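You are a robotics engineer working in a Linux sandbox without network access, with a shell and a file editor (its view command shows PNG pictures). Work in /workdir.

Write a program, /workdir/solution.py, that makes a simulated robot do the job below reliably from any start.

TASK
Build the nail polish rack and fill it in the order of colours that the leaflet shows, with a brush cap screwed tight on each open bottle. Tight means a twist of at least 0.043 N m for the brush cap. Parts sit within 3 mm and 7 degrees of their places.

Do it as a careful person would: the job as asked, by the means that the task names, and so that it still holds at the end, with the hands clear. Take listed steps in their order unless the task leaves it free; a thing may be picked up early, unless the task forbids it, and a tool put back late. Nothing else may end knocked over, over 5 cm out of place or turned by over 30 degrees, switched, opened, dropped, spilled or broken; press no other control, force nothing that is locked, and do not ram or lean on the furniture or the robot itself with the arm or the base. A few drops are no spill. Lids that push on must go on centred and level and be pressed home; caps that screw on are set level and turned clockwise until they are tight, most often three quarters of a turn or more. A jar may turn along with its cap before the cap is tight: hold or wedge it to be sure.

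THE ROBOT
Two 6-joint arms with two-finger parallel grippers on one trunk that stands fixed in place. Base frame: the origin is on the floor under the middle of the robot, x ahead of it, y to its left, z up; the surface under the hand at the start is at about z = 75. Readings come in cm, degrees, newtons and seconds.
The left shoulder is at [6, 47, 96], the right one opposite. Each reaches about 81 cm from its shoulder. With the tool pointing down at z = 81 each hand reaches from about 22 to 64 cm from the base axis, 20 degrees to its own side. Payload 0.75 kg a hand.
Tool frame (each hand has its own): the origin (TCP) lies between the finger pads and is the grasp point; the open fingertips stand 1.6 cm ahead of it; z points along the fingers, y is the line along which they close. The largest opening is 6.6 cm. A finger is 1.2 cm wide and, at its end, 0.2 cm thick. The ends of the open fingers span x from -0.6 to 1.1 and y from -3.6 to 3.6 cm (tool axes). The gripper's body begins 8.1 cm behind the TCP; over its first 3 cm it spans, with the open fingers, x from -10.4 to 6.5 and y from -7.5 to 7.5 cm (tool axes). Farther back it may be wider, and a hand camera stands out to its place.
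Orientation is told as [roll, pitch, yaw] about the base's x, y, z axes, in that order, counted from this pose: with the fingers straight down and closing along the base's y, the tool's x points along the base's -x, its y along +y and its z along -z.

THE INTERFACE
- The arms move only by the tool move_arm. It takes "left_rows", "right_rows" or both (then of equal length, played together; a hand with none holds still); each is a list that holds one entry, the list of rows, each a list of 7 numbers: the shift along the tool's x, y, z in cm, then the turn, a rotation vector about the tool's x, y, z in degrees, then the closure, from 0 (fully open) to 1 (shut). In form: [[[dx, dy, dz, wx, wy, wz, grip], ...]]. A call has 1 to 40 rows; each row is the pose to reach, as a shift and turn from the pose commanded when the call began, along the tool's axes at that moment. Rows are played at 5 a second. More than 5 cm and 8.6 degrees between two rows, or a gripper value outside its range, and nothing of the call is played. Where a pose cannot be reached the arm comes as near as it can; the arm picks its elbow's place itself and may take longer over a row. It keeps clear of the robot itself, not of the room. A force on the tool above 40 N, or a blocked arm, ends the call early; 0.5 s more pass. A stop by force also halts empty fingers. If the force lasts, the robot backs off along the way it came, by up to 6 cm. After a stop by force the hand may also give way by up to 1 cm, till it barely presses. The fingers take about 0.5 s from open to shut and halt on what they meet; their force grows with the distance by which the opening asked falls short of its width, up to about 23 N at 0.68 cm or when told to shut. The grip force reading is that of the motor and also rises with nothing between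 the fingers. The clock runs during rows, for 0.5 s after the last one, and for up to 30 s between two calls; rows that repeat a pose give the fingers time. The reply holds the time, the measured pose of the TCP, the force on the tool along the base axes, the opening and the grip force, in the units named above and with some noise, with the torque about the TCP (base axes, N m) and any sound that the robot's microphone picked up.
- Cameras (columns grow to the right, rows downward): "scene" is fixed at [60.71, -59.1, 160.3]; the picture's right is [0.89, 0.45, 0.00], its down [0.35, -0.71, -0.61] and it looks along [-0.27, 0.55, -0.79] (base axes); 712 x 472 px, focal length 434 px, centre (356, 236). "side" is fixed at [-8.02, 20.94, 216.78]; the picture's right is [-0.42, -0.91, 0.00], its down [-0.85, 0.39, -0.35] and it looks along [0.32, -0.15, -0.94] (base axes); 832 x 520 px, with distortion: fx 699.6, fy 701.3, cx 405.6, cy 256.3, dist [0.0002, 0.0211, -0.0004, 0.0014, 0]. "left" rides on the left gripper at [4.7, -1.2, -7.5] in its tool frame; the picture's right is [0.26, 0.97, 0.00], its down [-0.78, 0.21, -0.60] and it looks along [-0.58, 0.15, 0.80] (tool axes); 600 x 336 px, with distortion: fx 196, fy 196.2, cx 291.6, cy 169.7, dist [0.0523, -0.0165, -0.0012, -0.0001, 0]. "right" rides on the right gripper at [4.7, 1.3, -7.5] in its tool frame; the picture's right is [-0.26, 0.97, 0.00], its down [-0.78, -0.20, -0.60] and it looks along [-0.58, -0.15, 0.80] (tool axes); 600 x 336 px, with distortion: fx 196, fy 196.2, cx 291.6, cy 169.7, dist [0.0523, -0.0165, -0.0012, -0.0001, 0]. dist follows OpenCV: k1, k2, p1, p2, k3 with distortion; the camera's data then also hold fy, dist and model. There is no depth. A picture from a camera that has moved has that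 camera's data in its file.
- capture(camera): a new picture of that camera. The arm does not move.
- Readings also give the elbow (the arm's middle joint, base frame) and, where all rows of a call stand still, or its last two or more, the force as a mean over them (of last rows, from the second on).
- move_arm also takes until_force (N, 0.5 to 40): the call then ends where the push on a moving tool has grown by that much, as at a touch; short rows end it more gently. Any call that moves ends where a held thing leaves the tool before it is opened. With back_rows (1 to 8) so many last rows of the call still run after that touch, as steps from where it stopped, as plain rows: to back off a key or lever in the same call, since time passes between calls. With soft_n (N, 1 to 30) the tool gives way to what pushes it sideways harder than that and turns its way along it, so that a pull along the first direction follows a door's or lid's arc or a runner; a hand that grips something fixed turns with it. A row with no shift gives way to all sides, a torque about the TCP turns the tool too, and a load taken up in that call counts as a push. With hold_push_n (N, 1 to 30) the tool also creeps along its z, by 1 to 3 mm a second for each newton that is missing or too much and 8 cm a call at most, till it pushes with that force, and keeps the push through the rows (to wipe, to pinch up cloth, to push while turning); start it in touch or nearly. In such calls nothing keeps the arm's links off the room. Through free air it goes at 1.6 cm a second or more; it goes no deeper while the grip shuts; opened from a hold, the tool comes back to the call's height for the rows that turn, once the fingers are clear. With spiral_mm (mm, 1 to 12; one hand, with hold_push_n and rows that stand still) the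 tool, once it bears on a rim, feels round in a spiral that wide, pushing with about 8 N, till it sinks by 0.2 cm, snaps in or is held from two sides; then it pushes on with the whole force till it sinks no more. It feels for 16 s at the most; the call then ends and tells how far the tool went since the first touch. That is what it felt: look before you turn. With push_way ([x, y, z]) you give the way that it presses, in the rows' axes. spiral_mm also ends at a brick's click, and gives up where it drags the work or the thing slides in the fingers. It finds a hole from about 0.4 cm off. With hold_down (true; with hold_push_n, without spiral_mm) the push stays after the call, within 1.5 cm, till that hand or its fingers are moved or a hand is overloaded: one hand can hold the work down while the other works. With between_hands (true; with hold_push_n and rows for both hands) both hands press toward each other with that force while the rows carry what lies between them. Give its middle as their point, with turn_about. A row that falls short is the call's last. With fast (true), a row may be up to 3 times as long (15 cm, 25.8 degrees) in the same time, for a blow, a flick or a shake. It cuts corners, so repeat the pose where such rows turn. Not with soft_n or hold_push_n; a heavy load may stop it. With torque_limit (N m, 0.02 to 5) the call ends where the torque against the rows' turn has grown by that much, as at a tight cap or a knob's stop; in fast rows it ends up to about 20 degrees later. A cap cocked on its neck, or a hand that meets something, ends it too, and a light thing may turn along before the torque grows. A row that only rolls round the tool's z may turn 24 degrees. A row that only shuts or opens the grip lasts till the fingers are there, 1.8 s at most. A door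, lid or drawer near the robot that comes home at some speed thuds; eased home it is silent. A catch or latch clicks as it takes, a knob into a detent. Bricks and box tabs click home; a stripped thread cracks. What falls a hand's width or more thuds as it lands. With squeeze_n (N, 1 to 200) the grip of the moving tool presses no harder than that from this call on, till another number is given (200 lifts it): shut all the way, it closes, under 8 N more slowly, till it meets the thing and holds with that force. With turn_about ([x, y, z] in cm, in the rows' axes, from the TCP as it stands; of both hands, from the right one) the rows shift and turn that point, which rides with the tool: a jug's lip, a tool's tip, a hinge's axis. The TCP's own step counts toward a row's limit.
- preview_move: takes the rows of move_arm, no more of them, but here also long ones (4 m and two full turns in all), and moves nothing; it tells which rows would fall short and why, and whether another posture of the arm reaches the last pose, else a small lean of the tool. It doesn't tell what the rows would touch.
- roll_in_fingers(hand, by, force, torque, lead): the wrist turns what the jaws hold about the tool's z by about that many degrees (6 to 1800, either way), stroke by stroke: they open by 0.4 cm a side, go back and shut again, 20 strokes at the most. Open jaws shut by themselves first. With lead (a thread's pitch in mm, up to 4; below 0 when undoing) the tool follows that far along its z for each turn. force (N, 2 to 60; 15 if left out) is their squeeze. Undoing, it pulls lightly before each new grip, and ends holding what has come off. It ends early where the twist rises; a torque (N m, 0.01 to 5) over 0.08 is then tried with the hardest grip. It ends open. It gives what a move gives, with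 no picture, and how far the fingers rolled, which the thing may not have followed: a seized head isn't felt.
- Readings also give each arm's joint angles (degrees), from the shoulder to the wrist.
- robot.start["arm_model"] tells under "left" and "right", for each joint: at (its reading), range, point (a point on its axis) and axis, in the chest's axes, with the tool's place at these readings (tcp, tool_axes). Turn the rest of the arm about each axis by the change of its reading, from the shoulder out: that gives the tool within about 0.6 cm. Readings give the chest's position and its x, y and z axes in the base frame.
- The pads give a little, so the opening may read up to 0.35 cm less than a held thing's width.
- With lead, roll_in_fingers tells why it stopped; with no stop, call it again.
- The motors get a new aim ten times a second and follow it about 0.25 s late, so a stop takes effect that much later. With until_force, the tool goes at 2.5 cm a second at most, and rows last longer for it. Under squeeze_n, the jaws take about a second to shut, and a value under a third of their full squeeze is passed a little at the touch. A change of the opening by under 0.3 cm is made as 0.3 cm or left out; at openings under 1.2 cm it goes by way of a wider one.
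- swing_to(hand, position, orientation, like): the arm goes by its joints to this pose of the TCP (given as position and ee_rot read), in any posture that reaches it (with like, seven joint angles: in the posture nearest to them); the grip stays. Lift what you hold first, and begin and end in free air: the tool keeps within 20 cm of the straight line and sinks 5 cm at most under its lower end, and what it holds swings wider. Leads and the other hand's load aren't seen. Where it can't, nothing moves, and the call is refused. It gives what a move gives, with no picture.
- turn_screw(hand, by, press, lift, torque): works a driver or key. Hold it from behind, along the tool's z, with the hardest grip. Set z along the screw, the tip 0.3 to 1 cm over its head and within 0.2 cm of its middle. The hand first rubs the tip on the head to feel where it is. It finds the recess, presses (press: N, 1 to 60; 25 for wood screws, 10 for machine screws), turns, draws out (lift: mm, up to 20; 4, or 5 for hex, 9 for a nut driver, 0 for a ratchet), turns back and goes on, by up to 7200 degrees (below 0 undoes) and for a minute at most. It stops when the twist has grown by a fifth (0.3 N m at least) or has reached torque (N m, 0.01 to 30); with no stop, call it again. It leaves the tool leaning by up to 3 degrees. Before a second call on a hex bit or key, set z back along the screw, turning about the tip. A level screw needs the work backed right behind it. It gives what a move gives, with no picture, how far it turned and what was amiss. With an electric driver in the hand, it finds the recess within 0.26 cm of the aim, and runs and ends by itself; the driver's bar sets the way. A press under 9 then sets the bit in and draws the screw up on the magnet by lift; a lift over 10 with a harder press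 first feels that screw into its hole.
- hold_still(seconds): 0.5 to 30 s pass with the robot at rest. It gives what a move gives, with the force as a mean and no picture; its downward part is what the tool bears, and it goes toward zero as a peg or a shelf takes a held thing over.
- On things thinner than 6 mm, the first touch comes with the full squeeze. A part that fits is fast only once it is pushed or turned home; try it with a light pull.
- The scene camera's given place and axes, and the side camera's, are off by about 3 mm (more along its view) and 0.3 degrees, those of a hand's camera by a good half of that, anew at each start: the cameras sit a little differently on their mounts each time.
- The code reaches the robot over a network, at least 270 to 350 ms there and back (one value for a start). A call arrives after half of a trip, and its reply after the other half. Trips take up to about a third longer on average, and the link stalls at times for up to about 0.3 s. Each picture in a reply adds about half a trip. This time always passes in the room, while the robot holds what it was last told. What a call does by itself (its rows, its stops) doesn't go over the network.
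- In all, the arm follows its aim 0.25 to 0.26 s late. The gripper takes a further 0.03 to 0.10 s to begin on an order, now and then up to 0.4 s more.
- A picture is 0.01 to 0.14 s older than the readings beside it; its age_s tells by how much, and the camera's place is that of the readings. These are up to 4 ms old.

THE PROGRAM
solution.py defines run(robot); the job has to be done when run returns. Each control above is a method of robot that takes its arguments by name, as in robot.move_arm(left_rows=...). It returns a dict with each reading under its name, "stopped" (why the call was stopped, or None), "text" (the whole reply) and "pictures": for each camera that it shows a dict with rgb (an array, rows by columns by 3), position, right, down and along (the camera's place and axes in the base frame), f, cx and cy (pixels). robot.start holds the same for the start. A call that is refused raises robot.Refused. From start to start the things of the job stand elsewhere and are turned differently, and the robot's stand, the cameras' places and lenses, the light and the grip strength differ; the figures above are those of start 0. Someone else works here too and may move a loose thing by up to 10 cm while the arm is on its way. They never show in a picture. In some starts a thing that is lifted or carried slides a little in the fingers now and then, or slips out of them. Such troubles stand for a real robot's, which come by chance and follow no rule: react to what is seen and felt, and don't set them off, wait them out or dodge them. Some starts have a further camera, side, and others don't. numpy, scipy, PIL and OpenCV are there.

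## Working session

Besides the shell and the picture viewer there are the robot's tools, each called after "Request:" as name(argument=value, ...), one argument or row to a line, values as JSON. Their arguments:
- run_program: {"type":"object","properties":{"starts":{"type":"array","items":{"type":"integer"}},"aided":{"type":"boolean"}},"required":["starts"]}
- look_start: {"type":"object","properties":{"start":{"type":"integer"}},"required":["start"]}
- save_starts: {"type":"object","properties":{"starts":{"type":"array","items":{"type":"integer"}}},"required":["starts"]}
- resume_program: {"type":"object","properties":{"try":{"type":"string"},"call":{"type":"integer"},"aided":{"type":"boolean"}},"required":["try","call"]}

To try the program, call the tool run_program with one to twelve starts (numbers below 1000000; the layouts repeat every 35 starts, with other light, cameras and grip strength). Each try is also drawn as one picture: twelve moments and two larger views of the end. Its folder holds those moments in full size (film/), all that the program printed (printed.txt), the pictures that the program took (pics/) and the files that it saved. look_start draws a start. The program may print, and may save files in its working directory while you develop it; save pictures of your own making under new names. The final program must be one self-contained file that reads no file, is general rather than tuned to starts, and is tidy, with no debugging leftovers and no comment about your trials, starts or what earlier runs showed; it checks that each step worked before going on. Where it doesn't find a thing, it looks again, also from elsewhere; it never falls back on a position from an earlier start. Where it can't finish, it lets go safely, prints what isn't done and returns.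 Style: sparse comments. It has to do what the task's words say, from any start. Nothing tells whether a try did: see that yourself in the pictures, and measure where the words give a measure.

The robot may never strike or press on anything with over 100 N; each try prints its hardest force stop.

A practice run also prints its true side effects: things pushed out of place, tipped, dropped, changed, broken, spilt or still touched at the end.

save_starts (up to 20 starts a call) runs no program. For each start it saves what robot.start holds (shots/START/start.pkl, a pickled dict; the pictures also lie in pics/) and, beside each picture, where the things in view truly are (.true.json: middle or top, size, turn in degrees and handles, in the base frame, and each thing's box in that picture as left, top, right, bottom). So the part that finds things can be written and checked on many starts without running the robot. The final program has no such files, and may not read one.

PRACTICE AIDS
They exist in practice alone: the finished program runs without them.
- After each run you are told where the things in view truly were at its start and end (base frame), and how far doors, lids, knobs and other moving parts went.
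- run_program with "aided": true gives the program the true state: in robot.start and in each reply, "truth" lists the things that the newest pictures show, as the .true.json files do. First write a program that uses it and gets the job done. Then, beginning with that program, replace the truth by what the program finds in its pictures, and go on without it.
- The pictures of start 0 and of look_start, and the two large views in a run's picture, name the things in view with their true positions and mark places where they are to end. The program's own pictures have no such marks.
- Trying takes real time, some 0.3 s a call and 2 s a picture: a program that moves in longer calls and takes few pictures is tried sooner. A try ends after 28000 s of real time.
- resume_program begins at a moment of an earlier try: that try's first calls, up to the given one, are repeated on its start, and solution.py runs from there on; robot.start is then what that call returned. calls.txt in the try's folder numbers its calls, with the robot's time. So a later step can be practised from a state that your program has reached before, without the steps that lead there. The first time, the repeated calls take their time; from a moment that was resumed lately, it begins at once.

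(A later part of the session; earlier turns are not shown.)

```bash
cd /workdir; cat parts/d_filter.py parts/d_palette.py parts/e_vision.py
```

```text
# ---------------------------------------------------------------- what is known, and how well

class Filter:
    """One Kalman filter over the errors of the arms, the cameras and the poses of all things."""

    SIZE = 260

    def __init__(self):
        self.x = np.zeros(self.SIZE)
        self.P = np.zeros((self.SIZE, self.SIZE))
        self.used = 0

    def block(self, spread):
        part = slice(self.used, self.used + len(spread))
        self.used = part.stop
        self.restart(part, np.diag(np.square(spread)))
        return part

    def restart(self, part, covariance):
        self.x[part] = self.P[part] = self.P[:, part] = 0
        self.P[part, part] = covariance

    def fade(self, part, keep, spread):
        self.x[part] *= keep
        self.P[part] *= keep
        self.P[:, part] *= keep
        self.P[part, part] += np.diag(np.square(spread)) * (1 - keep ** 2)

    def own(self, part, T):
        """How a frame at T moves in the world with its six errors."""
        J = np.zeros((6, self.SIZE))
        J[:, part] = adjoint(T)
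        return J


def spread_about(T, axes, spread):
    """Covariance of the pose T in its own frame, from spreads along and about other axes."""
    A = adjoint(pose(T[:3, :3].T @ axes))
    return A @ np.diag(np.square(spread)) @ A.T


NOWHERE, ROUGHLY = shift(0, 0, -100), (0.2, 0.2, 0.2, 7, 7, 7)


class Thing:
    """A rigid thing. It lies in the world, or rides on a holder: a hand or another thing."""

    def __init__(self, known, kind, shape, T, spread, colour=None):
        self.known, self.kind, self.shape, self.colour = known, kind, shape, colour
        self.part = known.block(np.ones(6))
        self.holder, self.anchor = None, T
        self.place, self.last_seen, self.identified = None, None, kind != 'bottle'
        self.least_support = {'tier': 0.68, 'side': 0.4}.get(kind, 0.5)
        self.put(T, spread)

    def __str__(self):
        return f'{self.colour} {self.kind}' if self.colour else self.kind

    def likeness(self, shares, paint):
        return 0.5 + 0.5 * verdicts(self.colour)[paint[:, None], tone_cell(shares)]

    @property
    def local(self):
        return self.anchor @ twist(self.known.x[self.part])

    @property
    def T(self):
        return self.local if self.holder is None else self.holder.T @ self.local

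    @property
    def at(self):
        return self.T[:3, 3]

    @property
    def middle(self):
        return apply(self.T, self.shape.solids[0, :3])

    @property
    def missing(self):
        return self.at[2] < 0

    def vanish(self):
        if not self.missing:
            self.last_seen = self.middle
        self.put(NOWHERE, ROUGHLY)

    def jacobian(self):
        J = self.known.own(self.part, self.T)
        return J if self.holder is None else J + self.holder.jacobian()

    def put(self, T, spread, holder=None):
        """Start anew from the pose T; it and its spread are told in the holder's axes."""
        self.holder, self.anchor = holder, T
        self.known.restart(self.part, spread_about(T, np.eye(3), spread))

    def doubt(self, spread):
        self.known.P[self.part, self.part] += spread_about(self.local, np.eye(3), spread)

    def hand_over(self, holder):
        """Change the holder and keep what is known of the pose."""
        known, T = self.known, self.T
        B = adjoint(inv(T)) @ (self.jacobian() - (0 if holder is None else holder.jacobian()))
        known.P[self.part] = B @ known.P
        known.P[:, self.part] = known.P @ B.T
        known.x[self.part] = 0
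        self.holder, self.anchor = holder, T if holder is None else inv(holder.T) @ T

    def spread_from(self, other, point):
        """How unsure a point of this thing is, as seen from another frame."""
        B = adjoint(inv(self.T @ shift(point))) @ (self.jacobian() - other.jacobian())
        return np.sqrt(np.maximum(np.diag(B @ self.known.P @ B.T), 0))


class Solids:
    """Many solids in the world, to measure distances and to block rays."""

    def __init__(self, placed):
        placed = [(T, s) for T, s in placed if len(s)]
        self.R = np.concatenate([np.broadcast_to(T[:3, :3], (len(s), 3, 3)) for T, s in placed])
        self.middle = np.vstack([apply(T, s[:, :3]) for T, s in placed])
        self.half = np.vstack([s[:, 3:6] for _, s in placed])
        self.corner = np.concatenate([s[:, 6] for _, s in placed])
        extent = (np.abs(self.R) * self.half[:, None]).sum(2)
        self.low, self.high = self.middle - extent, self.middle + extent

    def near(self, low, high):
        return np.flatnonzero(((self.low < high) & (self.high > low)).all(1))

    def distance(self, points, most=2.0):
        """Signed distance of each point from the nearest solid, counted up to most."""
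        k = self.near(points.min(0) - most, points.max(0) + most)
        found = np.full(len(points), float(most))
        k_at, p_at = np.nonzero(((points > self.low[k, None] - most) & (points < self.high[k, None] + most)).all(2))
        if len(p_at):
            k = k[k_at]
            d = np.abs(np.einsum('ni,nij->nj', points[p_at] - self.middle[k], self.R[k])) - self.half[k]
            x, y = d[:, 0] + self.corner[k], d[:, 1] + self.corner[k]
            side = np.hypot(np.maximum(x, 0), np.maximum(y, 0)) + np.minimum(np.maximum(x, y), 0) - self.corner[k]
            d = np.hypot(np.maximum(side, 0), np.maximum(d[:, 2], 0)) + np.minimum(np.maximum(side, d[:, 2]), 0)
            np.minimum.at(found, p_at, d)
        return found

    def hide(self, eye, points, spare=0.15):
        """Which points cannot be seen from the eye."""
        k = self.near(np.minimum(points.min(0), eye), np.maximum(points.max(0), eye))
        half = self.half[k] - 0.05 - 0.3 * self.corner[k, None] * (1, 1, 0)
        start = np.einsum('ki,kij->kj', eye - self.middle[k], self.R[k])
        outside = (np.abs(start) > half).any(1)
        k, half, start = k[outside], half[outside, None], start[outside, None]
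        ray = points - eye
        step = 1 / (ray @ self.R[k] + 1e-9)
        a, b = (-half - start) * step, (half - start) * step
        enter, leave = np.minimum(a, b).max(2), np.maximum(a, b).min(2)
        return ((enter < leave) & (leave > 0) & (enter < 1 - spare / np.linalg.norm(ray, axis=1))).any(0)


class Scenery(Solids):
    """Solids that hide what is behind them. Against the dark ones, the outline of a dark thing is lost too."""

    def __init__(self, placed, dark):
        super().__init__(placed)
        self.dark = Solids(dark)

    def spoil(self, eye, points, dark):
        lost = self.hide(eye, points)
        if dark.any():
            ray = points[dark] - eye
            to_table = (eye[2] - TABLE) / np.maximum(-ray[:, 2:], 1e-3)
            lost[dark] |= self.dark.hide(eye, eye + ray * np.minimum(to_table, 6))
        return lost


# ---------------------------------------------------------------- colours

# Each colour as a share of the table's, and between which brightnesses it shows.
TINTS = {'red': (1, 0.25, 0.24, 0.26, 1.05), 'orange': (1, 0.53, 0.14, 0.33, 1.25), 'yellow': (1, 0.87, 0.18, 0.33, 1.3),
         'green': (0.47, 1, 0.47, 0.2, 1.0), 'teal': (0.36, 0.9, 1, 0.28, 1.25), 'blue': (0.29, 0.44, 1, 0.22, 1.1),
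         'purple': (0.69, 0.39, 1, 0.19, 0.95), 'pink': (1, 0.62, 0.86, 0.34, 1.3), 'brown': (1, 0.67, 0.53, 0.13, 0.66),
         'black': (0.8, 0.84, 1, 0.08, 0.42), 'white': (0.8, 0.86, 1, 0.55, 1.7),
         'table': (1, 1, 1, 0.42, 1.3), 'tray': (1, 0.8, 0.65, 0.42, 0.98), 'wood': (1, 0.93, 0.82, 0.5, 1.3)}
WARMER = {'black': 2.0, 'brown': 1.6, 'tray': 0.4}
BLUR = {'brown': (0.9, 1.2, 1), 'tray': (0.7, 1, 1)}
GLOSSES = (0, 1), (0.006, 0.6), (0.015, 0.4), (0.03, 0.25), (0.06, 0.15), (0.1, 0.08)
TONE = {name: k for k, name in enumerate(TINTS)}
PAINTS, GROUND = list(TINTS)[:9], [TONE['table'], TONE['tray'], TONE['wood']]
TONE_LOW, TONE_CELL, TONE_CELLS = np.array([-1.3, -1.3, -2.6]), np.array([0.04, 0.04, 0.1]), (74, 80, 34)


def tone_cell(shares):
    """Cell of a colour in the space of two hues and brightness."""
    r, g, b = np.moveaxis(np.log(shares + 0.08), -1, 0)
    cell = ((np.stack([r - g, g - b, (r + g + b) / 3], -1) - TONE_LOW) / TONE_CELL).astype(np.int32)
    return np.ravel_multi_index(np.moveaxis(cell, -1, 0), TONE_CELLS, mode='clip').astype(np.int32)


def palette():
    """For each cell, how likely it is each of the colours, in shade, gloss and warm reflected light."""
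    table = []
    for name, (*tint, dim, bright) in TINTS.items():
        count = np.zeros(np.prod(TONE_CELLS), np.float32)
        light = np.geomspace(dim, bright, 40)[:, None]
        shade = np.interp(light, (dim, bright), (1, 0.1))
        for (gloss, weight), warmth in itertools.product(GLOSSES if name in PAINTS else ((0, 3),), np.linspace(0, 1, 6)):
            warm = 1 - warmth * WARMER.get(name, 1) * np.array([0, 0.1, 0.22]) * shade
            mirrored = gloss * (np.array([0.7, 0.8, 1]) + warmth * shade * (0.4, 0.2, -0.15))
            np.add.at(count, tone_cell(((light * tint * warm) ** 2.2 + mirrored) ** (1 / 2.2)), weight)
        blur = BLUR.get(name, (1.5, 2, 1) if name in PAINTS else (1.1, 1.1, 1))
        table.append(gaussian_filter(count.reshape(TONE_CELLS), blur).ravel())
    table = np.array(table).T
    return table / (table.sum(1, keepdims=True) + 0.002)


PALETTE = palette()


@functools.cache
def verdicts(colour):
    """How much each cell speaks for the neck or brush, the body of this colour, and the cap."""
    worth = np.zeros((3, len(TINTS)), np.float32)
    worth[:, GROUND] = -1
    worth[0, [TONE['white'], TONE['black']]] = 1, 0.3
    worth[2, [TONE['black'], TONE['brown'], TONE['white']]] = 1, 0.4, 0.1
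    if colour:
        worth[1, [TONE['white'], TONE['black'], TONE[colour]]] = -0.1, -0.15, 1
        worth[[0, 2], TONE[colour]] = -0.2
    return worth @ PALETTE.T


# ---------------------------------------------------------------- pictures and edges

class View:
    """A picture with its camera. The place of a hand's camera follows from the filter."""

    def __init__(self, picture, arm=None):
        self.rgb = np.ascontiguousarray(picture['rgb'][..., :3], np.uint8)
        self.height, self.width = self.rgb.shape[:2]
        self.focal = np.array([picture['f'], picture.get('fy', picture['f'])])
        self.centre = np.array([picture['cx'], picture['cy']]) - 0.5
        self.lens = np.array(picture.get('dist', np.zeros(5)), float)
        self.given = pose(frame(picture['along'], picture['right']), picture['position'])
        self.arm, self.cache = arm, {}
        self.clear = np.ones((self.height, self.width), bool)
        if arm:
            self.stance, self.opening = arm.stance, arm.width
            self.mask_fingers()

    def mask_fingers(self):
        covered = np.zeros((self.height, self.width), np.uint8)
        eye = inv(self.arm.eye @ twist(self.arm.known.x[self.arm.eye_part]))
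        for front, back in zip(FINGER, FINGER[1:]):
            corners = np.array([(c[i], c[j], c[0]) for c in (front, back) for i in (1, 2) for j in (3, 4)])
            for half in np.split(both_fingers(corners, self.opening), 2):
                hull = cv2.convexHull(np.round(self.pixels(apply(eye, half))).astype(np.int32))
                cv2.fillConvexPoly(covered, hull, 1)
        self.clear = cv2.dilate(covered, np.ones((5, 5), np.uint8)) == 0

    def unmasked(self):
        twin = copy.copy(self)
        twin.clear, twin.cache = np.ones_like(self.clear), {}
        return twin

    @property
    def T(self):
        if self.arm is None:
            return self.given
        return self.arm.pose_at(self.stance) @ self.arm.eye @ twist(self.arm.known.x[self.arm.eye_part])

    def jacobian(self):
        if self.arm is None:
            return 0
        return self.arm.jacobian(self.stance) + self.arm.known.own(self.arm.eye_part, self.T)

    def slack(self):
        """Spread of the camera's pose that the filter does not keep."""
        if self.arm is None:
            return np.array([0.3, 0.3, 0.5, 0.3, 0.3, 0.3])
        return np.repeat([0.018, 0.035], 3) if self.stance is self.arm.stance else WANDER

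    def kept(self, name, make):
        if name not in self.cache:
            self.cache[name] = make()
        return self.cache[name]

    @property
    def image(self):
        return self.kept('image', lambda: cv2.GaussianBlur(self.rgb.astype(np.float32), (0, 0), 0.6))

    @property
    def tones(self):
        return self.kept('tones', lambda: tone_cell(self.image / self.arm.white))

    def spots(self, points):
        """Rows and columns of points, their distances, and which of them show."""
        seen = apply(inv(self.T), points)
        uv, far = self.pixels(seen), np.sqrt(dots(seen, seen))
        u, v = (np.clip(uv[..., k] + 0.5, 0, size - 1).astype(int) for k, size in enumerate((self.width, self.height)))
        return (v, u), far, self.shows(uv) & (seen[..., 2] > 0.5 * far)

    def pixels(self, seen):
        z = np.maximum(seen[..., 2], 0.3)
        x, y = seen[..., 0] / z, seen[..., 1] / z
        k1, k2, p1, p2, k3 = self.lens
        r2 = np.minimum(x * x + y * y, 3.6)
        gain = 1 + r2 * (k1 + r2 * (k2 + r2 * k3))
        return np.stack([x * gain + 2 * p1 * x * y + p2 * (r2 + 2 * x * x),
                         y * gain + 2 * p2 * x * y + p1 * (r2 + 2 * y * y)], -1) * self.focal + self.centre

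    def project(self, points):
        return self.pixels(apply(inv(self.T), points))

    def sample(self, image, uv):
        flat_uv = uv.astype(np.float32).reshape(-1, uv.shape[-2], 2)
        found = cv2.remap(image, flat_uv, None, cv2.INTER_LINEAR, borderMode=cv2.BORDER_REPLICATE)
        return found.reshape(uv.shape[:-1] + image.shape[2:])

    def shows(self, uv):
        u, v = (np.clip(uv[..., k] + 0.5, 0, size - 1).astype(int) for k, size in enumerate((self.width, self.height)))
        return (u > 1) & (u < self.width - 2) & (v > 1) & (v < self.height - 2) & self.clear[v, u]

    def slopes(self):
        def make():
            light = cv2.GaussianBlur(np.log(self.rgb.mean(2, dtype=np.float32) + 15), (0, 0), 1.6)
            return np.dstack(np.gradient(light)[::-1]) * self.clear[..., None]
        return self.kept('slopes', make)


class Sight:
    """The edges of a shape that one view should show, with the shape at the pose seen (in the camera's axes)."""

    def __init__(self, view, edges, seen, blockers=None):
        self.view, self.seen = view, seen
        eye = inv(seen)[:3, 3]
        ray = unit(edges[:, :3] - eye)
        face, other = -dots(edges[:, 6:9], ray), -dots(edges[:, 9:12], ray)
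        outline = (face * other < 0) | (face == other)
        crease = ~outline & (face > 0.05) & (other > 0) & (edges[:, 13] != 0)
        out = unit(cross(edges[:, 3:6], ray))
        out *= np.sign(dots(out, edges[:, 9:12] + edges[:, 6:9] * np.where(outline, 1, -1)[:, None]))[:, None]
        points = edges[:, :3] + edges[:, 12:13] * out
        inside = apply(seen, points)
        uv = view.pixels(inside)
        stretch = np.linalg.norm(view.pixels(apply(seen, points + 0.1 * edges[:, 3:6])) - uv, axis=1)
        keep = (outline | crease) & (inside[:, 2] > 1.5) & view.shows(uv) & (np.abs(dots(edges[:, 3:6], ray)) < 0.97)
        keep &= np.hypot(inside[:, 0], inside[:, 1]) < 1.8 * inside[:, 2]
        if blockers is not None and keep.any():
            T = view.T @ seen
            keep[keep] = ~blockers.spoil(view.T[:3, 3], apply(T, points[keep]), edges[keep, 14] == DARKER)
        self.points, self.along, self.out = points[keep], edges[keep, 3:6], out[keep]
        self.sense = np.where(outline, edges[:, 14], edges[:, 13])[keep]
        self.paint = edges[keep, 15].astype(int)
        self.share = np.clip(stretch[keep], 0.15, 1)
        self.count = len(self.points)

    def lay(self, error):
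        """Pixels, outward normals and how a change of pose moves each point along its normal."""
        seen = self.seen @ twist(error)
        uv = self.view.pixels(apply(seen, self.points))
        along = unit(self.view.pixels(apply(seen, self.points + 0.02 * self.along)) - uv)
        normal = along[:, ::-1] * (1, -1)
        scale = dots(self.view.pixels(apply(seen, self.points + 0.02 * self.out)) - uv, normal) / 0.02
        J = np.abs(scale)[:, None] * np.hstack([self.out, cross(self.points, self.out) * RAD])
        return uv, normal * np.sign(scale)[:, None], J

    def scores(self, errors, most=70):
        """Rough fit of many guesses at once."""
        k = np.unique(np.linspace(0, self.count - 1, most).astype(int))
        normal = self.lay(np.zeros(6))[1][k]
        moved = self.points[k] + errors[:, None, :3] + cross(errors[:, None, 3:] * RAD, self.points[k])
        uv = self.view.pixels(apply(self.seen, moved))
        rise = dots(self.view.sample(self.view.slopes(), uv), normal)
        rise = np.where(self.sense[k] == EITHER, np.abs(rise), -rise * self.sense[k])
        return (np.clip(rise / 0.05, -0.3, 1) * self.view.shows(uv)).mean(1) * self.share.sum()

    def measure(self, error, reach, likeness=None):
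        """Offset (pixels) of the nearest fitting edge from each point, its weight, and the Jacobian."""
        view = self.view
        uv, normal, J = self.lay(error)
        steps = np.arange(-reach - 2, reach + 2.01, 0.5)
        line = uv[:, None] + steps[:, None] * normal[:, None]
        aside = (normal[:, ::-1] * (0.8, -0.8))[:, None]
        colours = (view.sample(view.image, line + aside) + view.sample(view.image, line - aside)) / 2
        change = colours[:, 3:-1] - colours[:, 1:-3]
        size = np.sqrt(dots(change, change))
        darker = -change.sum(2) * self.sense[:, None] > 0
        strength = size * (darker | (self.sense[:, None] == EITHER)) / (colours[:, 2:-2].sum(2) / 3 + 25)
        strength *= view.shows(line[:, 2:-2])
        if self.paint.any():
            like = likeness(colours / view.arm.white, self.paint)
            like = np.pad(like, ((0, 0), (2, 2)), 'edge')
            inner, outer = np.maximum(like[:, :-8], like[:, 2:-6]), np.minimum(like[:, 8:], like[:, 6:-2])
            drop = np.clip((inner - outer) * 2.5, 0.05, 1) * np.clip(inner * 2, 0.05, 1)
            strength = np.where(self.paint[:, None] > 0, np.minimum(strength * 2, 0.25) * drop, strength)
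        steps = steps[2:-2]
        peak = (size[:, 1:-1] >= size[:, :-2]) & (size[:, 1:-1] > size[:, 2:])
        merit = peak * np.minimum(strength[:, 1:-1], 0.2) * np.exp(-(steps[1:-1] / reach) ** 2)
        i, k = np.arange(self.count), merit.argmax(1) + 1
        a, b, c = size[i, k - 1], size[i, k], size[i, k + 1]
        offset = steps[k] + np.clip(0.25 * (a - c) / np.minimum(a - 2 * b + c, -1e-6), -0.25, 0.25)
        weight = (merit[i, k - 1] > 0) * np.clip((strength[i, k] - 0.02) / 0.06, 0, 1)
        close_up = np.maximum(np.linalg.norm(J[:, :3], axis=1) / 20, 1)
        return offset / close_up, weight * self.share, J / close_up[:, None]


class Match:
    """Fit of one shape to several views at once. prior is the covariance of its pose errors in all views."""

    def __init__(self, sights, prior, likeness=None):
        self.sights, self.prior, self.likeness = sights, prior, likeness
        self.stiff = np.linalg.inv(prior)
        self.total = sum(s.share.sum() for s in sights)
        self.blur = max(np.sqrt(dots(J @ prior[6 * i:6 * i + 6, 6 * i:6 * i + 6], J).mean())
                        for i, J in enumerate(s.lay(np.zeros(6))[2] for s in sights))
        self.error, self.information, self.support, self.merit = None, None, 0.0, -np.inf

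    def guesses(self, count=3):
        random = np.random.default_rng(1)
        root = np.linalg.cholesky(self.prior)
        tries = random.standard_normal((int(np.clip(12 * self.blur ** 2, 150, 1500)), len(root))) * 1.2
        for width in (0.45, 0.25, 0.12, 0):
            errors = tries @ root.T
            score = sum(s.scores(errors[:, 6 * i:6 * i + 6]) for i, s in enumerate(self.sights))
            best = tries[np.argsort(0.002 * self.total * dots(tries, tries) - score)[:10]]
            tries = np.vstack([best, np.repeat(best, 25, 0) + width * random.standard_normal((250, len(root)))])
        picked = []
        for guess in best:
            if all(norm(guess - other) > 0.6 for other in picked):
                picked.append(guess)
        return [root @ guess for guess in picked[:count]]

    def refine(self, error, reaches):
        size = len(error)
        for reach in reaches:
            found = [s.measure(error[6 * i:6 * i + 6], reach, self.likeness) for i, s in enumerate(self.sights)]
            step, information, pull = np.zeros(size), np.zeros((size, size)), np.zeros(size)
            for scale in np.geomspace(reach * 0.7, max(0.6, reach * 0.25), 3):
                for i, (offset, weight, J) in enumerate(found):
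                    k = slice(6 * i, 6 * i + 6)
                    w = weight / (1 + ((offset - J @ step[k]) / scale) ** 2) ** 2 / 0.5 ** 2
                    information[k, k], pull[k] = J.T @ (w[:, None] * J), J.T @ (w * offset)
                step = np.linalg.solve(information + self.stiff, pull - self.stiff @ error)
            error = error + step
        hits = sum((np.minimum(2 * weight, s.share) * (np.abs(offset - J @ step[6 * i:6 * i + 6]) < 0.9)).sum()
                   for i, (s, (offset, weight, J)) in enumerate(zip(self.sights, found)))
        surprise = error @ self.stiff @ error
        merit = hits / self.total - 0.002 * surprise
        if merit > self.merit:
            self.error, self.information, self.merit = error, information, merit
            self.support, self.surprise = hits / self.total, surprise

    def run(self):
        self.refine(np.zeros(len(self.prior)), (np.clip(round(2 * self.blur), 3, 7), 3, 2))
        if self.blur > 2.2 and self.merit < 0.9:
            for guess in self.guesses():
                self.refine(guess, (4, 3, 2))
        return self


def fit(known, frame_of, edges, views, blockers=None, likeness=None, floor=(0.008, 0.08)):
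    """Match the edges of something with a pose and a Jacobian; None where too little of it is in view."""
    T, J = frame_of.T, frame_of.jacobian()
    sights = [Sight(v, edges, inv(v.T) @ T, blockers and blockers(v, frame_of)) for v in views]
    sights = [s for s in sights if s.count >= 8]
    if not sights:
        return None
    B = np.vstack([adjoint(inv(T)) @ (J - s.view.jacobian()) for s in sights])
    prior = B @ known.P @ B.T
    for i, s in enumerate(sights):
        A = adjoint(inv(s.seen)) * s.view.slack()
        prior[6 * i:6 * i + 6, 6 * i:6 * i + 6] += A @ A.T + np.diag(np.repeat(floor, 3) ** 2)
    match = Match(sights, prior, likeness).run()
    match.B, match.frame_of = B, frame_of
    return match


def believe(known, match):
    """Take a match into the filter."""
    gain = known.P @ match.B.T @ match.stiff
    wanted = [s.seen @ twist(e) for s, e in zip(match.sights, match.error.reshape(-1, 6))]
    known.x += gain @ match.error
    if np.abs(match.error).max() > 1:
        left = np.concatenate([untwist(inv(match.frame_of.T) @ s.view.T @ w) for s, w in zip(match.sights, wanted)])
        known.x += gain @ (left - match.error + match.B @ gain @ match.error)
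    known.P -= gain @ (match.prior - np.linalg.inv(match.information + match.stiff)) @ gain.T
    known.P[:] = (known.P + known.P.T) / 2
```

```bash
cd /workdir; cat parts/f_arm.py parts/g_world.py
```

```text
# ---------------------------------------------------------------- arms

# Spreads of an arm's errors: its mount, its joints' zeros, their give under weight, and the tool on the wrist.
ARM_SPREAD = [0.5, 0.5, 0.5, 0.5, 0.5, 0.5, 1.5, 1.8, 1.8, 1.8, 1.8, 1.0,
              0, 0.12, 0.15, 0.5, 0.5, 0, 0.3, 0.3, 0.3, 1.8, 1.8, 1.8]
WANDER = np.array([0.05, 0.05, 0.05, 0.15, 0.15, 0.15])
NOT_WORTH_TURNING = np.array([0.04, 0.05, 0.07, 0.14, 0.1, 0.25])
GIVE = np.array([1.33, 0.216, 0.252, 5.5, 1.55, 5.5])  # degrees for each N m


class Play:
    """The band in which friction lets each joint rest off its command. Its width is learnt on the way."""

    SCATTER = np.array([0.1, 0.12, 0.15, 0.16, 0.15, 0.22])

    def __init__(self):
        self.scale = np.ones(6)
        self.P = np.tile(np.diag([1.0, 0.2 ** 2]), (6, 1, 1))

    def band(self, q):
        load = weight_torques(q)
        half = np.array([0.15, 0.05, 0.1, 0.1, 0.17, 0.15]) + np.array([0, 0.17, 0.07, 0, 0, 0]) * np.abs(load)
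        return np.array([0, 0.17, 0.1, 2.0, 0.8, 0]) * load, half * self.scale

    def command(self, q, sense):
        middle, half = self.band(q)
        return q - middle + sense * half

    def loosen(self, way):
        self.P[:, 0, 0] += min(way, 60) * 0.05 ** 2
        self.P[:, 1, 1] = np.minimum(self.P[:, 1, 1] + way * 0.006 ** 2, 0.2 ** 2)

    def learn(self, q, command, sense):
        """The command, corrected by where the joints that were driven have come to rest."""
        H = np.c_[np.ones(6), -sense * self.band(q)[1] / self.scale] * np.abs(sense)[:, None]
        PH = np.einsum('jab,jb->ja', self.P, H)
        gain = PH / (dots(H, PH) + self.SCATTER ** 2)[:, None]
        step = gain * (self.command(q, sense) - command)[:, None]
        self.P -= gain[:, :, None] * PH[:, None]
        self.scale = np.clip(self.scale + step[:, 1], 0.5, 1.8)
        return command + step[:, 0]


class Stance:
    """One reading of an arm."""

    def __init__(self, arm, T, joints):
        T = shift(-SHOULDER[arm.name]) @ T
        exact = inverse(T)
        self.q = exact if exact is not None and np.abs(exact - joints).max() < 1.5 else joints
        self.rest = inv(forward(self.q)) @ T
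        self.load = weight_torques(self.q)


class Arm:
    def __init__(self, robot, known, name):
        self.robot, self.known, self.name = robot, known, name
        self.part = known.block(ARM_SPREAD)
        self.wander_part = known.block(WANDER)
        self.eye_part = known.block([0.17, 0.17, 0.2, 0.2, 0.2, 0.2])
        self.stance = self.held = self.view = self.other = self.white = None
        self.read(robot.start)
        self.eye = inv(self.reading) @ View(robot.start['pictures'][name]).given
        self.play, self.command, self.sense = Play(), self.q.copy(), np.zeros(6)
        self.grip = self.held_width = 0.0

    def read(self, reply):
        def value(key):
            return reply[f'{self.name}_{key}']
        side = -1 if self.name == 'left' else 1
        self.joints = np.array(value('joint angles'))[[0, 1, 3, 4, 5, 6]] * (side, 1, 1, side, 1, side)
        self.width = value('grip_width')
        roll, pitch, yaw = value('ee_rot')
        self.observe(pose(rz(yaw) @ ry(pitch) @ rx(roll) @ FINGERS_DOWN, value('position')))
        return reply

    def observe(self, reading):
        if self.stance:
            far, turned = gap(self.reading, reading)
            self.known.fade(self.wander_part, np.exp(-far / 25 - turned / 60 - 0.002), WANDER)
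        self.reading, self.stance = reading, Stance(self, reading, self.joints)

    @property
    def q(self):
        return self.stance.q

    @property
    def T(self):
        return self.pose_at(self.stance)

    @property
    def mount(self):
        return shift(SHOULDER[self.name]) @ twist(self.known.x[self.part][:6])

    def true_joints(self, q, load):
        errors = self.known.x[self.part]
        return q + errors[6:12] + errors[12:18] * load

    def tool(self, now=True):
        return twist(self.known.x[self.part][18:] + self.known.x[self.wander_part] * now)

    def pose_at(self, stance):
        return self.mount @ forward(self.true_joints(stance.q, stance.load)) @ stance.rest @ self.tool(stance is self.stance)

    def pose_of(self, q):
        return self.mount @ forward(self.true_joints(q, weight_torques(q))) @ self.tool()

    def jacobian(self, stance=None):
        stance = stance or self.stance
        T, mount = self.pose_at(stance), self.mount
        _, axes, points = links(self.true_joints(stance.q, stance.load))
        axes = axes @ mount[:3, :3].T
        joints = np.hstack([cross(apply(mount, points), axes) * RAD, axes]).T
        J = self.known.own(self.wander_part, T) * (stance is self.stance)
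        J[:, self.part] = np.hstack([adjoint(mount), joints, joints * stance.load, adjoint(T)])
        return J

    def solve(self, T, exact=True):
        """Joint readings at which the tool truly stands at T, or None."""
        true = inverse(inv(self.mount) @ T @ inv(self.tool()))
        if true is None:
            return None
        q = true - self.known.x[self.part][6:12]
        if exact:
            q = q - self.known.x[self.part][12:18] * weight_torques(q)
        return q

    def look(self):
        self.view = View(self.robot.capture(camera=self.name)['pictures'][self.name], self)
        return self.view

    def send(self, commands, grips=None, **options):
        """Play joint commands as rows."""
        back, grips = inv(forward(self.command)), np.clip([self.grip] if grips is None else grips, 0, 1)
        reply = self.move([[*untwist(back @ forward(command)), grips[min(k, len(grips) - 1)]]
                           for k, command in enumerate(commands)], **options)
        self.command = np.array(commands[-1])
        if reply['stopped']:
            self.command = self.play.command(self.q, 0)
            self.play.P[:, 0, 0] = 1
            if self.held:
                self.move([[0] * 6 + [self.grip]] * 4)
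        if self.held and self.width < self.held_width - min(0.35, 0.6 * self.held_width):
            thing, self.held = self.held, None
            thing.vanish()
            raise Lost(thing, 'has slipped out of the fingers')
        return reply

    def move(self, rows, **options):
        rows = np.array(rows, float).tolist()
        try:
            reply = self.robot.move_arm(**{f'{self.name}_rows': [rows]}, **options)
        except self.robot.Refused as refusal:
            raise Failed(f'a move was refused: {refusal}') from refusal
        self.grip = rows[-1][6]
        self.other.read(reply)
        return self.read(reply)

    def commands_for(self, path, bias=0.0):
        """Commands that make up for friction along a path of joint angles, in steps that a row allows."""
        commands, at, self.sense = [self.command], self.q, np.zeros(6)
        ahead = np.array([*path[2:], path[-1], path[-1]])[:len(path)]
        bias = np.broadcast_to(bias, (len(path), 6))
        for q, soon, extra in zip([at, *path], [ahead[0], *ahead], [bias[0], *bias]):
            turning = np.abs(soon - at) > NOT_WORTH_TURNING
            self.sense = np.where(turning, np.sign(soon - at), self.sense)
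            at = np.where((q - at) * self.sense > 0, q, at)
            lead = 0.8 if len(commands) == 1 else 1
            last, command = commands[-1], self.play.command(at, lead * self.sense) + extra
            far, turned = gap(forward(last), forward(command))
            count = int(max(far / 4.6, turned / 7.9, np.abs(command - last).max() / 14)) + 1
            commands += [last + (command - last) * (k + 1) / count for k in range(count)]
        return commands[1:]

    def follow(self, path, free=True, bias=0.0, **options):
        start = self.reading
        commands = self.commands_for(path, bias)
        for k in range(0, len(commands), 40):
            reply = self.send(commands[k:k + 40], **options)
            if reply['stopped']:
                return reply
        far, turned = gap(start, self.reading)
        self.play.loosen(far + turned / 3)
        if free:
            self.command = self.play.learn(self.q, self.command, self.sense)
        return reply

    def sweep(self, stops, speed=1.0):
        """Go through these joint angles, easing in and out."""
        stops = np.array([self.q, *stops])
        rows = [0.0]
        for a, b in zip(stops, stops[1:]):
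            poses = [forward(a + (b - a) * s) for s in np.linspace(0, 1, 5)]
            rows.append(rows[-1] + 1e-3 + 4 * max(max(np.divide(gap(A, B), (4.2, 7.4))) for A, B in zip(poses, poses[1:])))
        count = int(rows[-1] / speed) + 3
        pace = np.minimum(1, np.minimum(np.arange(1, count + 1) / 2.0, np.arange(count, 0, -1) ** 1.5 / 5.0))
        along = np.cumsum(pace) / pace.sum() * rows[-1]
        return self.follow(np.array([np.interp(along, rows, stops[:, j]) for j in range(6)]).T)

    def path_to(self, T, shares):
        start = self.T
        path = [self.solve(between(start, T, s)) for s in shares]
        if any(q is None for q in path):
            raise Failed('a pose is out of reach')
        return path

    def line(self, T, step=1.0, **options):
        """Go straight to T."""
        far, turned = gap(self.T, T)
        count = int(max(far / step, turned / (3 * step))) + 2
        return self.follow(self.path_to(T, 1 - (1 - np.arange(1, count + 1) / count) ** 1.6), **options)

    def press(self, T, point, force, sway=0.0, twirl=0.0):
        """Go to T and bear down on a point, in such a way that the soft joints do not push it aside.
        Meanwhile these joints can sway the point (cm) and twirl the tool about the upright (degrees)."""
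        _, axes, points = links(self.q)
        moves = cross(axes, point - apply(self.mount, points))
        bias = -GIVE * moves[:, 2] * force / 100
        if not sway:
            return self.line(T, 0.3, free=False, bias=bias)
        soft = GIVE > 1
        J = np.hstack([moves * RAD, axes * (0.03, 0.03, 0.1)]).T * soft
        time = np.arange(1, 17)
        size = np.sin(np.minimum(time / 15, 1) * np.pi) ** 0.5
        wanted = np.zeros((16, 6))
        wanted[:, 0], wanted[:, 1], wanted[:, 5] = sway * np.cos(time), sway * np.sin(time), 0.1 * twirl * np.sin(1.45 * time)
        bias = bias + size[:, None] * wanted @ J @ np.linalg.inv(J.T @ J + 0.05 ** 2 * np.eye(6))
        return self.follow(self.path_to(T, np.minimum(time / 13, 1)), False, bias)

    def miss(self, T, point=(0, 0, 0)):
        """How far a point of the tool is from where it would be with the tool at T (world axes)."""
        return apply(self.T, point) - apply(T, point)

    def trim(self, T, within=0.1, point=(0, 0, 0), tries=4, weights=(1, 1, 0.5)):
        for _ in range(tries):
            if norm(self.miss(T, point) * weights) < within and gap(self.T, T)[1] < 0.7:
                break
            self.line(T, 0.3)

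    def open_to(self, width):
        self.send([self.command] * 2, [1 - width / OPEN], squeeze_n=200)

    def shut_on(self, width, squeeze=200):
        """Close gently on something of this width. True if it is there."""
        self.send([self.command] * 5, [1 - (self.width + width) / 2 / OPEN, 1 - width / OPEN, 1], squeeze_n=squeeze)
        self.held_width = self.width
        return abs(self.width + 0.1 - width) < 0.3

    def release(self, opening):
        self.send([self.command] * 4, 1 - np.linspace(self.width, opening, 3) / OPEN, squeeze_n=200)


# ---------------------------------------------------------------- the room, and ways through it

ROOM = np.array([solid((15, 140), both(120), (TABLE - 20, TABLE)), solid((-40, 17.8), both(61), (70, 83.2)),
                 *(rod(6.5, (83, 100), *shoulder[:2]) for shoulder in SHOULDER.values())])
PARKED = {'left': np.array([8.0, -20, 115, 0, 80, 0]), 'right': np.array([-8.0, -20, 115, 0, 80, 0])}


def limb(a, b, radius):
    return pose(frame(b - a, UP + 0.01 * EY), a), np.array([rod(radius, (-radius, norm(b - a) + radius))])


def forearm_skin(arm, q):
    elbow, wrist = links(q)[2][2:4]
    middle = elbow + np.linspace(0, 1, 7)[:, None] * (wrist - elbow)
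    return apply(arm.mount, (middle[:, None] + 3.5 * np.vstack([np.eye(3), -np.eye(3)])).reshape(-1, 3))


def arm_skin(arm, q, tool_points):
    return np.vstack([apply(arm.pose_of(q), tool_points), forearm_skin(arm, q)])


def joint_room(q):
    """Degrees left to the nearest limit."""
    return -np.inf if q is None else min((q - JOINT_LOW).min(), (JOINT_HIGH - q).min())


class World:
    def __init__(self, robot):
        self.robot, self.known = robot, Filter()
        self.arms = {name: Arm(robot, self.known, name) for name in SHOULDER}
        self.things, self.unseen, self.kept_free = [], [], []
        self.middle, self.edge = None, 0.0
        left, right = self.arms.values()
        left.other, right.other = right, left

    def add(self, kind, shape, T, spread, colour=None):
        self.things.append(Thing(self.known, kind, shape, T, spread, colour))
        return self.things[-1]

    def expect(self, kind, shape, near, colour=None):
        """Add a thing that is yet to be found."""
        thing = self.add(kind, shape, NOWHERE, ROUGHLY, colour)
        thing.last_seen = near
        return thing

    def all(self, kind):
        return [t for t in self.things if t.kind == kind]

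    def loose(self):
        return [t for t in self.things if t.kind in ('side', 'tier', 'bottle', 'cap') and not t.place and not t.missing]

    def nearest_first(self, point):
        return sorted(self.arms.values(), key=lambda arm: norm(point - SHOULDER[arm.name]))

    def body_of(self, arm, stance=None, width=None):
        stance = stance or arm.stance
        shoulder, _, elbow, wrist = apply(arm.mount, links(stance.q)[2][:4])
        return [(arm.pose_at(stance), gripper_solids(arm.width if width is None else width)),
                limb(shoulder, elbow, 4.5), limb(elbow, wrist, 3.5)]

    def obstacles(self, arm=None, without=()):
        placed = [(pose(), ROOM)] + self.unseen + [(t.T, t.shape.solids) for t in self.things if t not in without]
        return Solids(placed + (self.body_of(arm.other) if arm else []))

    def scenery(self, arms, thing):
        bodies = [part for arm in arms for part in self.body_of(arm)]
        caps = [(t.T, t.shape.solids[np.equal(t.shape.paints, 2)]) for t in self.things if t.shape.paints and t is not thing]
        platform = pose(), np.array([solid((-40, self.edge), both(61), (70, 83.2))])
        return Scenery([(t.T, t.shape.solids) for t in self.things] + bodies, bodies + caps + [platform])

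    def blockers(self, view, thing=None):
        fresh = view.arm is None or view.stance is view.arm.stance
        return self.scenery([arm for arm in self.arms.values() if fresh and arm is not view.arm], thing)

    def raised(self, arm, q, height, back=0.0):
        T = arm.pose_of(q)
        home = unit((SHOULDER[arm.name] - T[:3, 3]) * (1, 1, 0))
        for inward in (0, 0.15, 0.4, 0.8, 1.5):
            found = arm.solve(shift(height * UP + (height * inward + back) * home) @ T)
            if joint_room(found) > -4:
                return found
        return q - np.array([0, 1.2 * height, 0, 0, 0, 0])

    def route(self, arm, goal):
        """Joint angles to go through so that the arm and what it holds stay clear of everything, or None."""
        solids = self.obstacles(arm, [arm.held])
        points = gripper_skin(arm.width)[::2]
        if arm.held:
            points = np.vstack([points, apply(arm.held.local, arm.held.shape.skin)])

        def room(q):
            skin = arm_skin(arm, q, points)
            over_table = (arm.pose_of(q)[0, 3] - self.edge) / 2 if arm.held else 3.0
            return min(solids.distance(skin, 3.0).min(), over_table)

        ends = [(arm.pose_of(q)[:3, 3], min(room(q), 2.5) - 0.25) for q in (arm.q, goal)]

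        def shortfall(a, b):
            far, turned = gap(forward(a), forward(b))
            worst = 0.0
            for s in np.linspace(0, 1, int(max(far / 1.5, turned / 8, np.abs(b - a).max() / 8)) + 3)[1:]:
                q = a + (b - a) * s
                at = arm.pose_of(q)[:3, 3]
                worst = max(worst, min(2.5, *(least + 0.25 * norm(at - p) for p, least in ends)) - room(q))
            return worst

        low, high = sorted(p[2] for p, _ in ends)
        best = (np.inf, None)
        levels = (low + 3, high + 3, high + 6, high + 10, high + 15, high + 22, high + 30)
        for back, level in [(0, None), *itertools.product((0, 8, 16), levels)]:
            stops = [arm.q, goal]
            if level is not None:
                stops[1:1] = [self.raised(arm, q, max(level - p[2], 0), back) for q, (p, _) in zip(stops, ends)]
            worst = max(shortfall(a, b) for a, b in zip(stops, stops[1:]))
            if worst < best[0]:
                best = (worst, stops[1:])
            if worst == 0:
                break
        return best[1] if best[0] < 1.5 else None

    def go(self, arm, goal, speed=1.0):
        q = goal if goal.ndim == 1 else arm.solve(goal)
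        if joint_room(q) < -5:
            raise Failed('a pose is out of reach')
        if np.abs(q - arm.q).max() < 0.3:
            return
        other = arm.other
        stops = self.route(arm, q) if self.apart(arm, q) > 3 else None
        if stops is None and not self.parked(other):
            self.park(other)
        stops = stops or self.route(arm, q)
        if stops is None:
            raise Failed('there is no free way')
        if arm.sweep(stops, speed)['stopped']:
            raise Failed('the arm was stopped on its way')

    def apart(self, arm, q):
        """How far the arm would be from the other one."""
        return Solids(self.body_of(arm.other)).distance(arm_skin(arm, q, gripper_skin(arm.width)), 8).min()

    def parked(self, arm):
        return np.abs(arm.q - PARKED[arm.name]).max() < 6

    def park(self, arm):
        if not self.parked(arm):
            stops = self.route(arm, PARKED[arm.name])
            if stops is None or arm.sweep(stops)['stopped']:
                raise Failed('an arm cannot be drawn back')

    def open_up(self, arm):
        """Open the fingers wide, once they are clear of everything."""
        if arm.grip > 0:
            if self.obstacles(arm).distance(apply(arm.T, gripper_skin(OPEN))).min() < 1.5:
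                self.go(arm, self.raised(arm, arm.q, 8))
            arm.open_to(OPEN)

    def viewpoint(self, arm, solids, target, distance, direction, roll, room=3.0):
        """Joint angles that put the arm's camera at a distance and direction from a point, or None."""
        ray = -unit(np.asarray(direction, float))
        away = unit((target - SHOULDER[arm.name]) * (1, 1, 0))
        aim = frame(np.array([-0.4, -0.14 * np.sign(arm.eye[1, 3]), 1]), -EX)
        R = frame(ray, away + 0.3 * UP) @ rz(roll) @ aim.T
        q = arm.solve(pose(R, target - distance * ray - R @ arm.eye[:3, 3]))
        if joint_room(q) < 0 or solids.distance(arm_skin(arm, q, gripper_skin(arm.width)), room + 1).min() < room:
            return None
        return q

    def vantage(self, arm, thing, also=()):
        """Joint angles from which the arm's camera best pins a thing down, together with other views."""
        solids, view = self.obstacles(arm, [arm.held]), copy.copy(arm.view)
        blockers, view.arm, T = self.scenery([arm.other], thing), None, thing.T
        points = thing.shape.skin[::len(thing.shape.skin) // 20]
        moves = np.vstack([adjoint(shift(-p))[:3] for p in points])

        def information(view):
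            sight = Sight(view, thing.shape.edges[::2], inv(view.T) @ T, blockers)
            if sight.count < 8:
                return np.zeros((6, 6))
            J = sight.lay(np.zeros(6))[2]
            H = J.T @ (J * sight.share[:, None]) * min(1, 12 / sight.count)
            depth = np.r_[unit(inv(sight.seen)[:3, 3] - points.mean(0)), 0, 0, 0]
            return H - np.outer(H @ depth, H @ depth) / (depth @ H @ depth + 1)

        known = np.diag([4, 4, 4, 0.02, 0.02, 0.02]) + sum(information(other) for other in also)

        def cost(q):
            view.given = arm.pose_of(q) @ arm.eye
            return np.log(dots(moves @ np.linalg.inv(known + information(view)), moves).mean()) + np.abs(q - arm.q).max() / 400

        def is_new(q):
            return all(other.arm is not arm or norm((arm.pose_of(q) @ arm.eye - other.T)[:3, 3]) > 9 for other in also)

        found = [(cost(arm.q) - 0.3, arm.q)] if self.apart(arm, arm.q) > 4 and is_new(arm.q) else []
        for distance, around, up in itertools.product((15, 20, 26), range(0, 360, 30), (8, 22, 38, 55)):
            direction = heading(around + 2 * up) + np.tan(up * RAD) * UP
            for roll in (0, 60, -60, 120, -120, 180):
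                q = self.viewpoint(arm, solids, thing.middle, distance, direction, roll)
                if q is not None and self.apart(arm, q) > 4 and is_new(q):
                    found.append((cost(q), q))
                    break
        return [q for _, q in sorted(found, key=lambda f: f[0])]

    def turn_to(self, arm, thing, also=()):
        """Bring the arm's camera to see a thing, without making the other arm move."""
        for q in self.vantage(arm, thing, also)[:5]:
            stops = [] if q is arm.q else self.route(arm, q)
            if stops is not None:
                return not stops or not arm.sweep(stops)['stopped']
        return False

    def find_fingers(self, arm, view):
        """Refine where the camera sits on the hand."""
        match = fit(self.known, arm, finger_edges(), [View.unmasked(view)])
        if match and match.support > 0.6:
            believe(self.known, match)
            view.mask_fingers()

    def track(self, thing, views, margin=0.0):
        """Refine a thing's pose. True if it was found, False if it is not there, None if it is out of sight."""
        match = fit(self.known, thing, thing.shape.edges, views, self.blockers, thing.likeness)
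        if match is None or match.total < 12:
            return None
        found = bool(match.support > thing.least_support + margin and match.surprise < 45)
        log('     ', str(thing), 'b%.1f n%d s%.2f x%.0f' % (match.blur, match.total, match.support, match.surprise), '' if found else 'NO')  #dbg
        snap(self, thing, match, found)  #dbg
        if found:
            believe(self.known, match)
        return found

    def settle(self, thing, guesses, spread, views, least=None):
        """Try a thing at several poses and keep the one that fits best. True if any does."""
        tried = []
        for T in guesses:
            thing.put(T, spread)
            match = fit(self.known, thing, thing.shape.edges, views, self.blockers, thing.likeness)
            if match and match.total > 12:
                tried.append((match.merit, T, match))
        _, T, match = max(tried, key=lambda t: t[0], default=(0, thing.T, None))
        thing.put(T, spread)
        log('     settle', str(thing), np.array([t[0] for t in tried]))  #dbg
        if match is None or match.support < (least or thing.least_support):
            return False
        believe(self.known, match)
        return True

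    def fixed_views(self):
        names = [name for name in self.robot.start['pictures'] if name not in self.arms]
        return [View(self.robot.capture(camera=name)['pictures'][name]) for name in names]

    def look(self, *arms, but=None):
        """New pictures, in which the trays and the rack show where the cameras are."""
        views = [arm.look() for arm in arms]
        for mark in self.all('base') + self.all('tray') + [t for t in self.all('side') + self.all('tier') if t.place]:
            if mark is not but:
                self.track(mark, views, max(0.6 - mark.least_support, 0))
        return views
```

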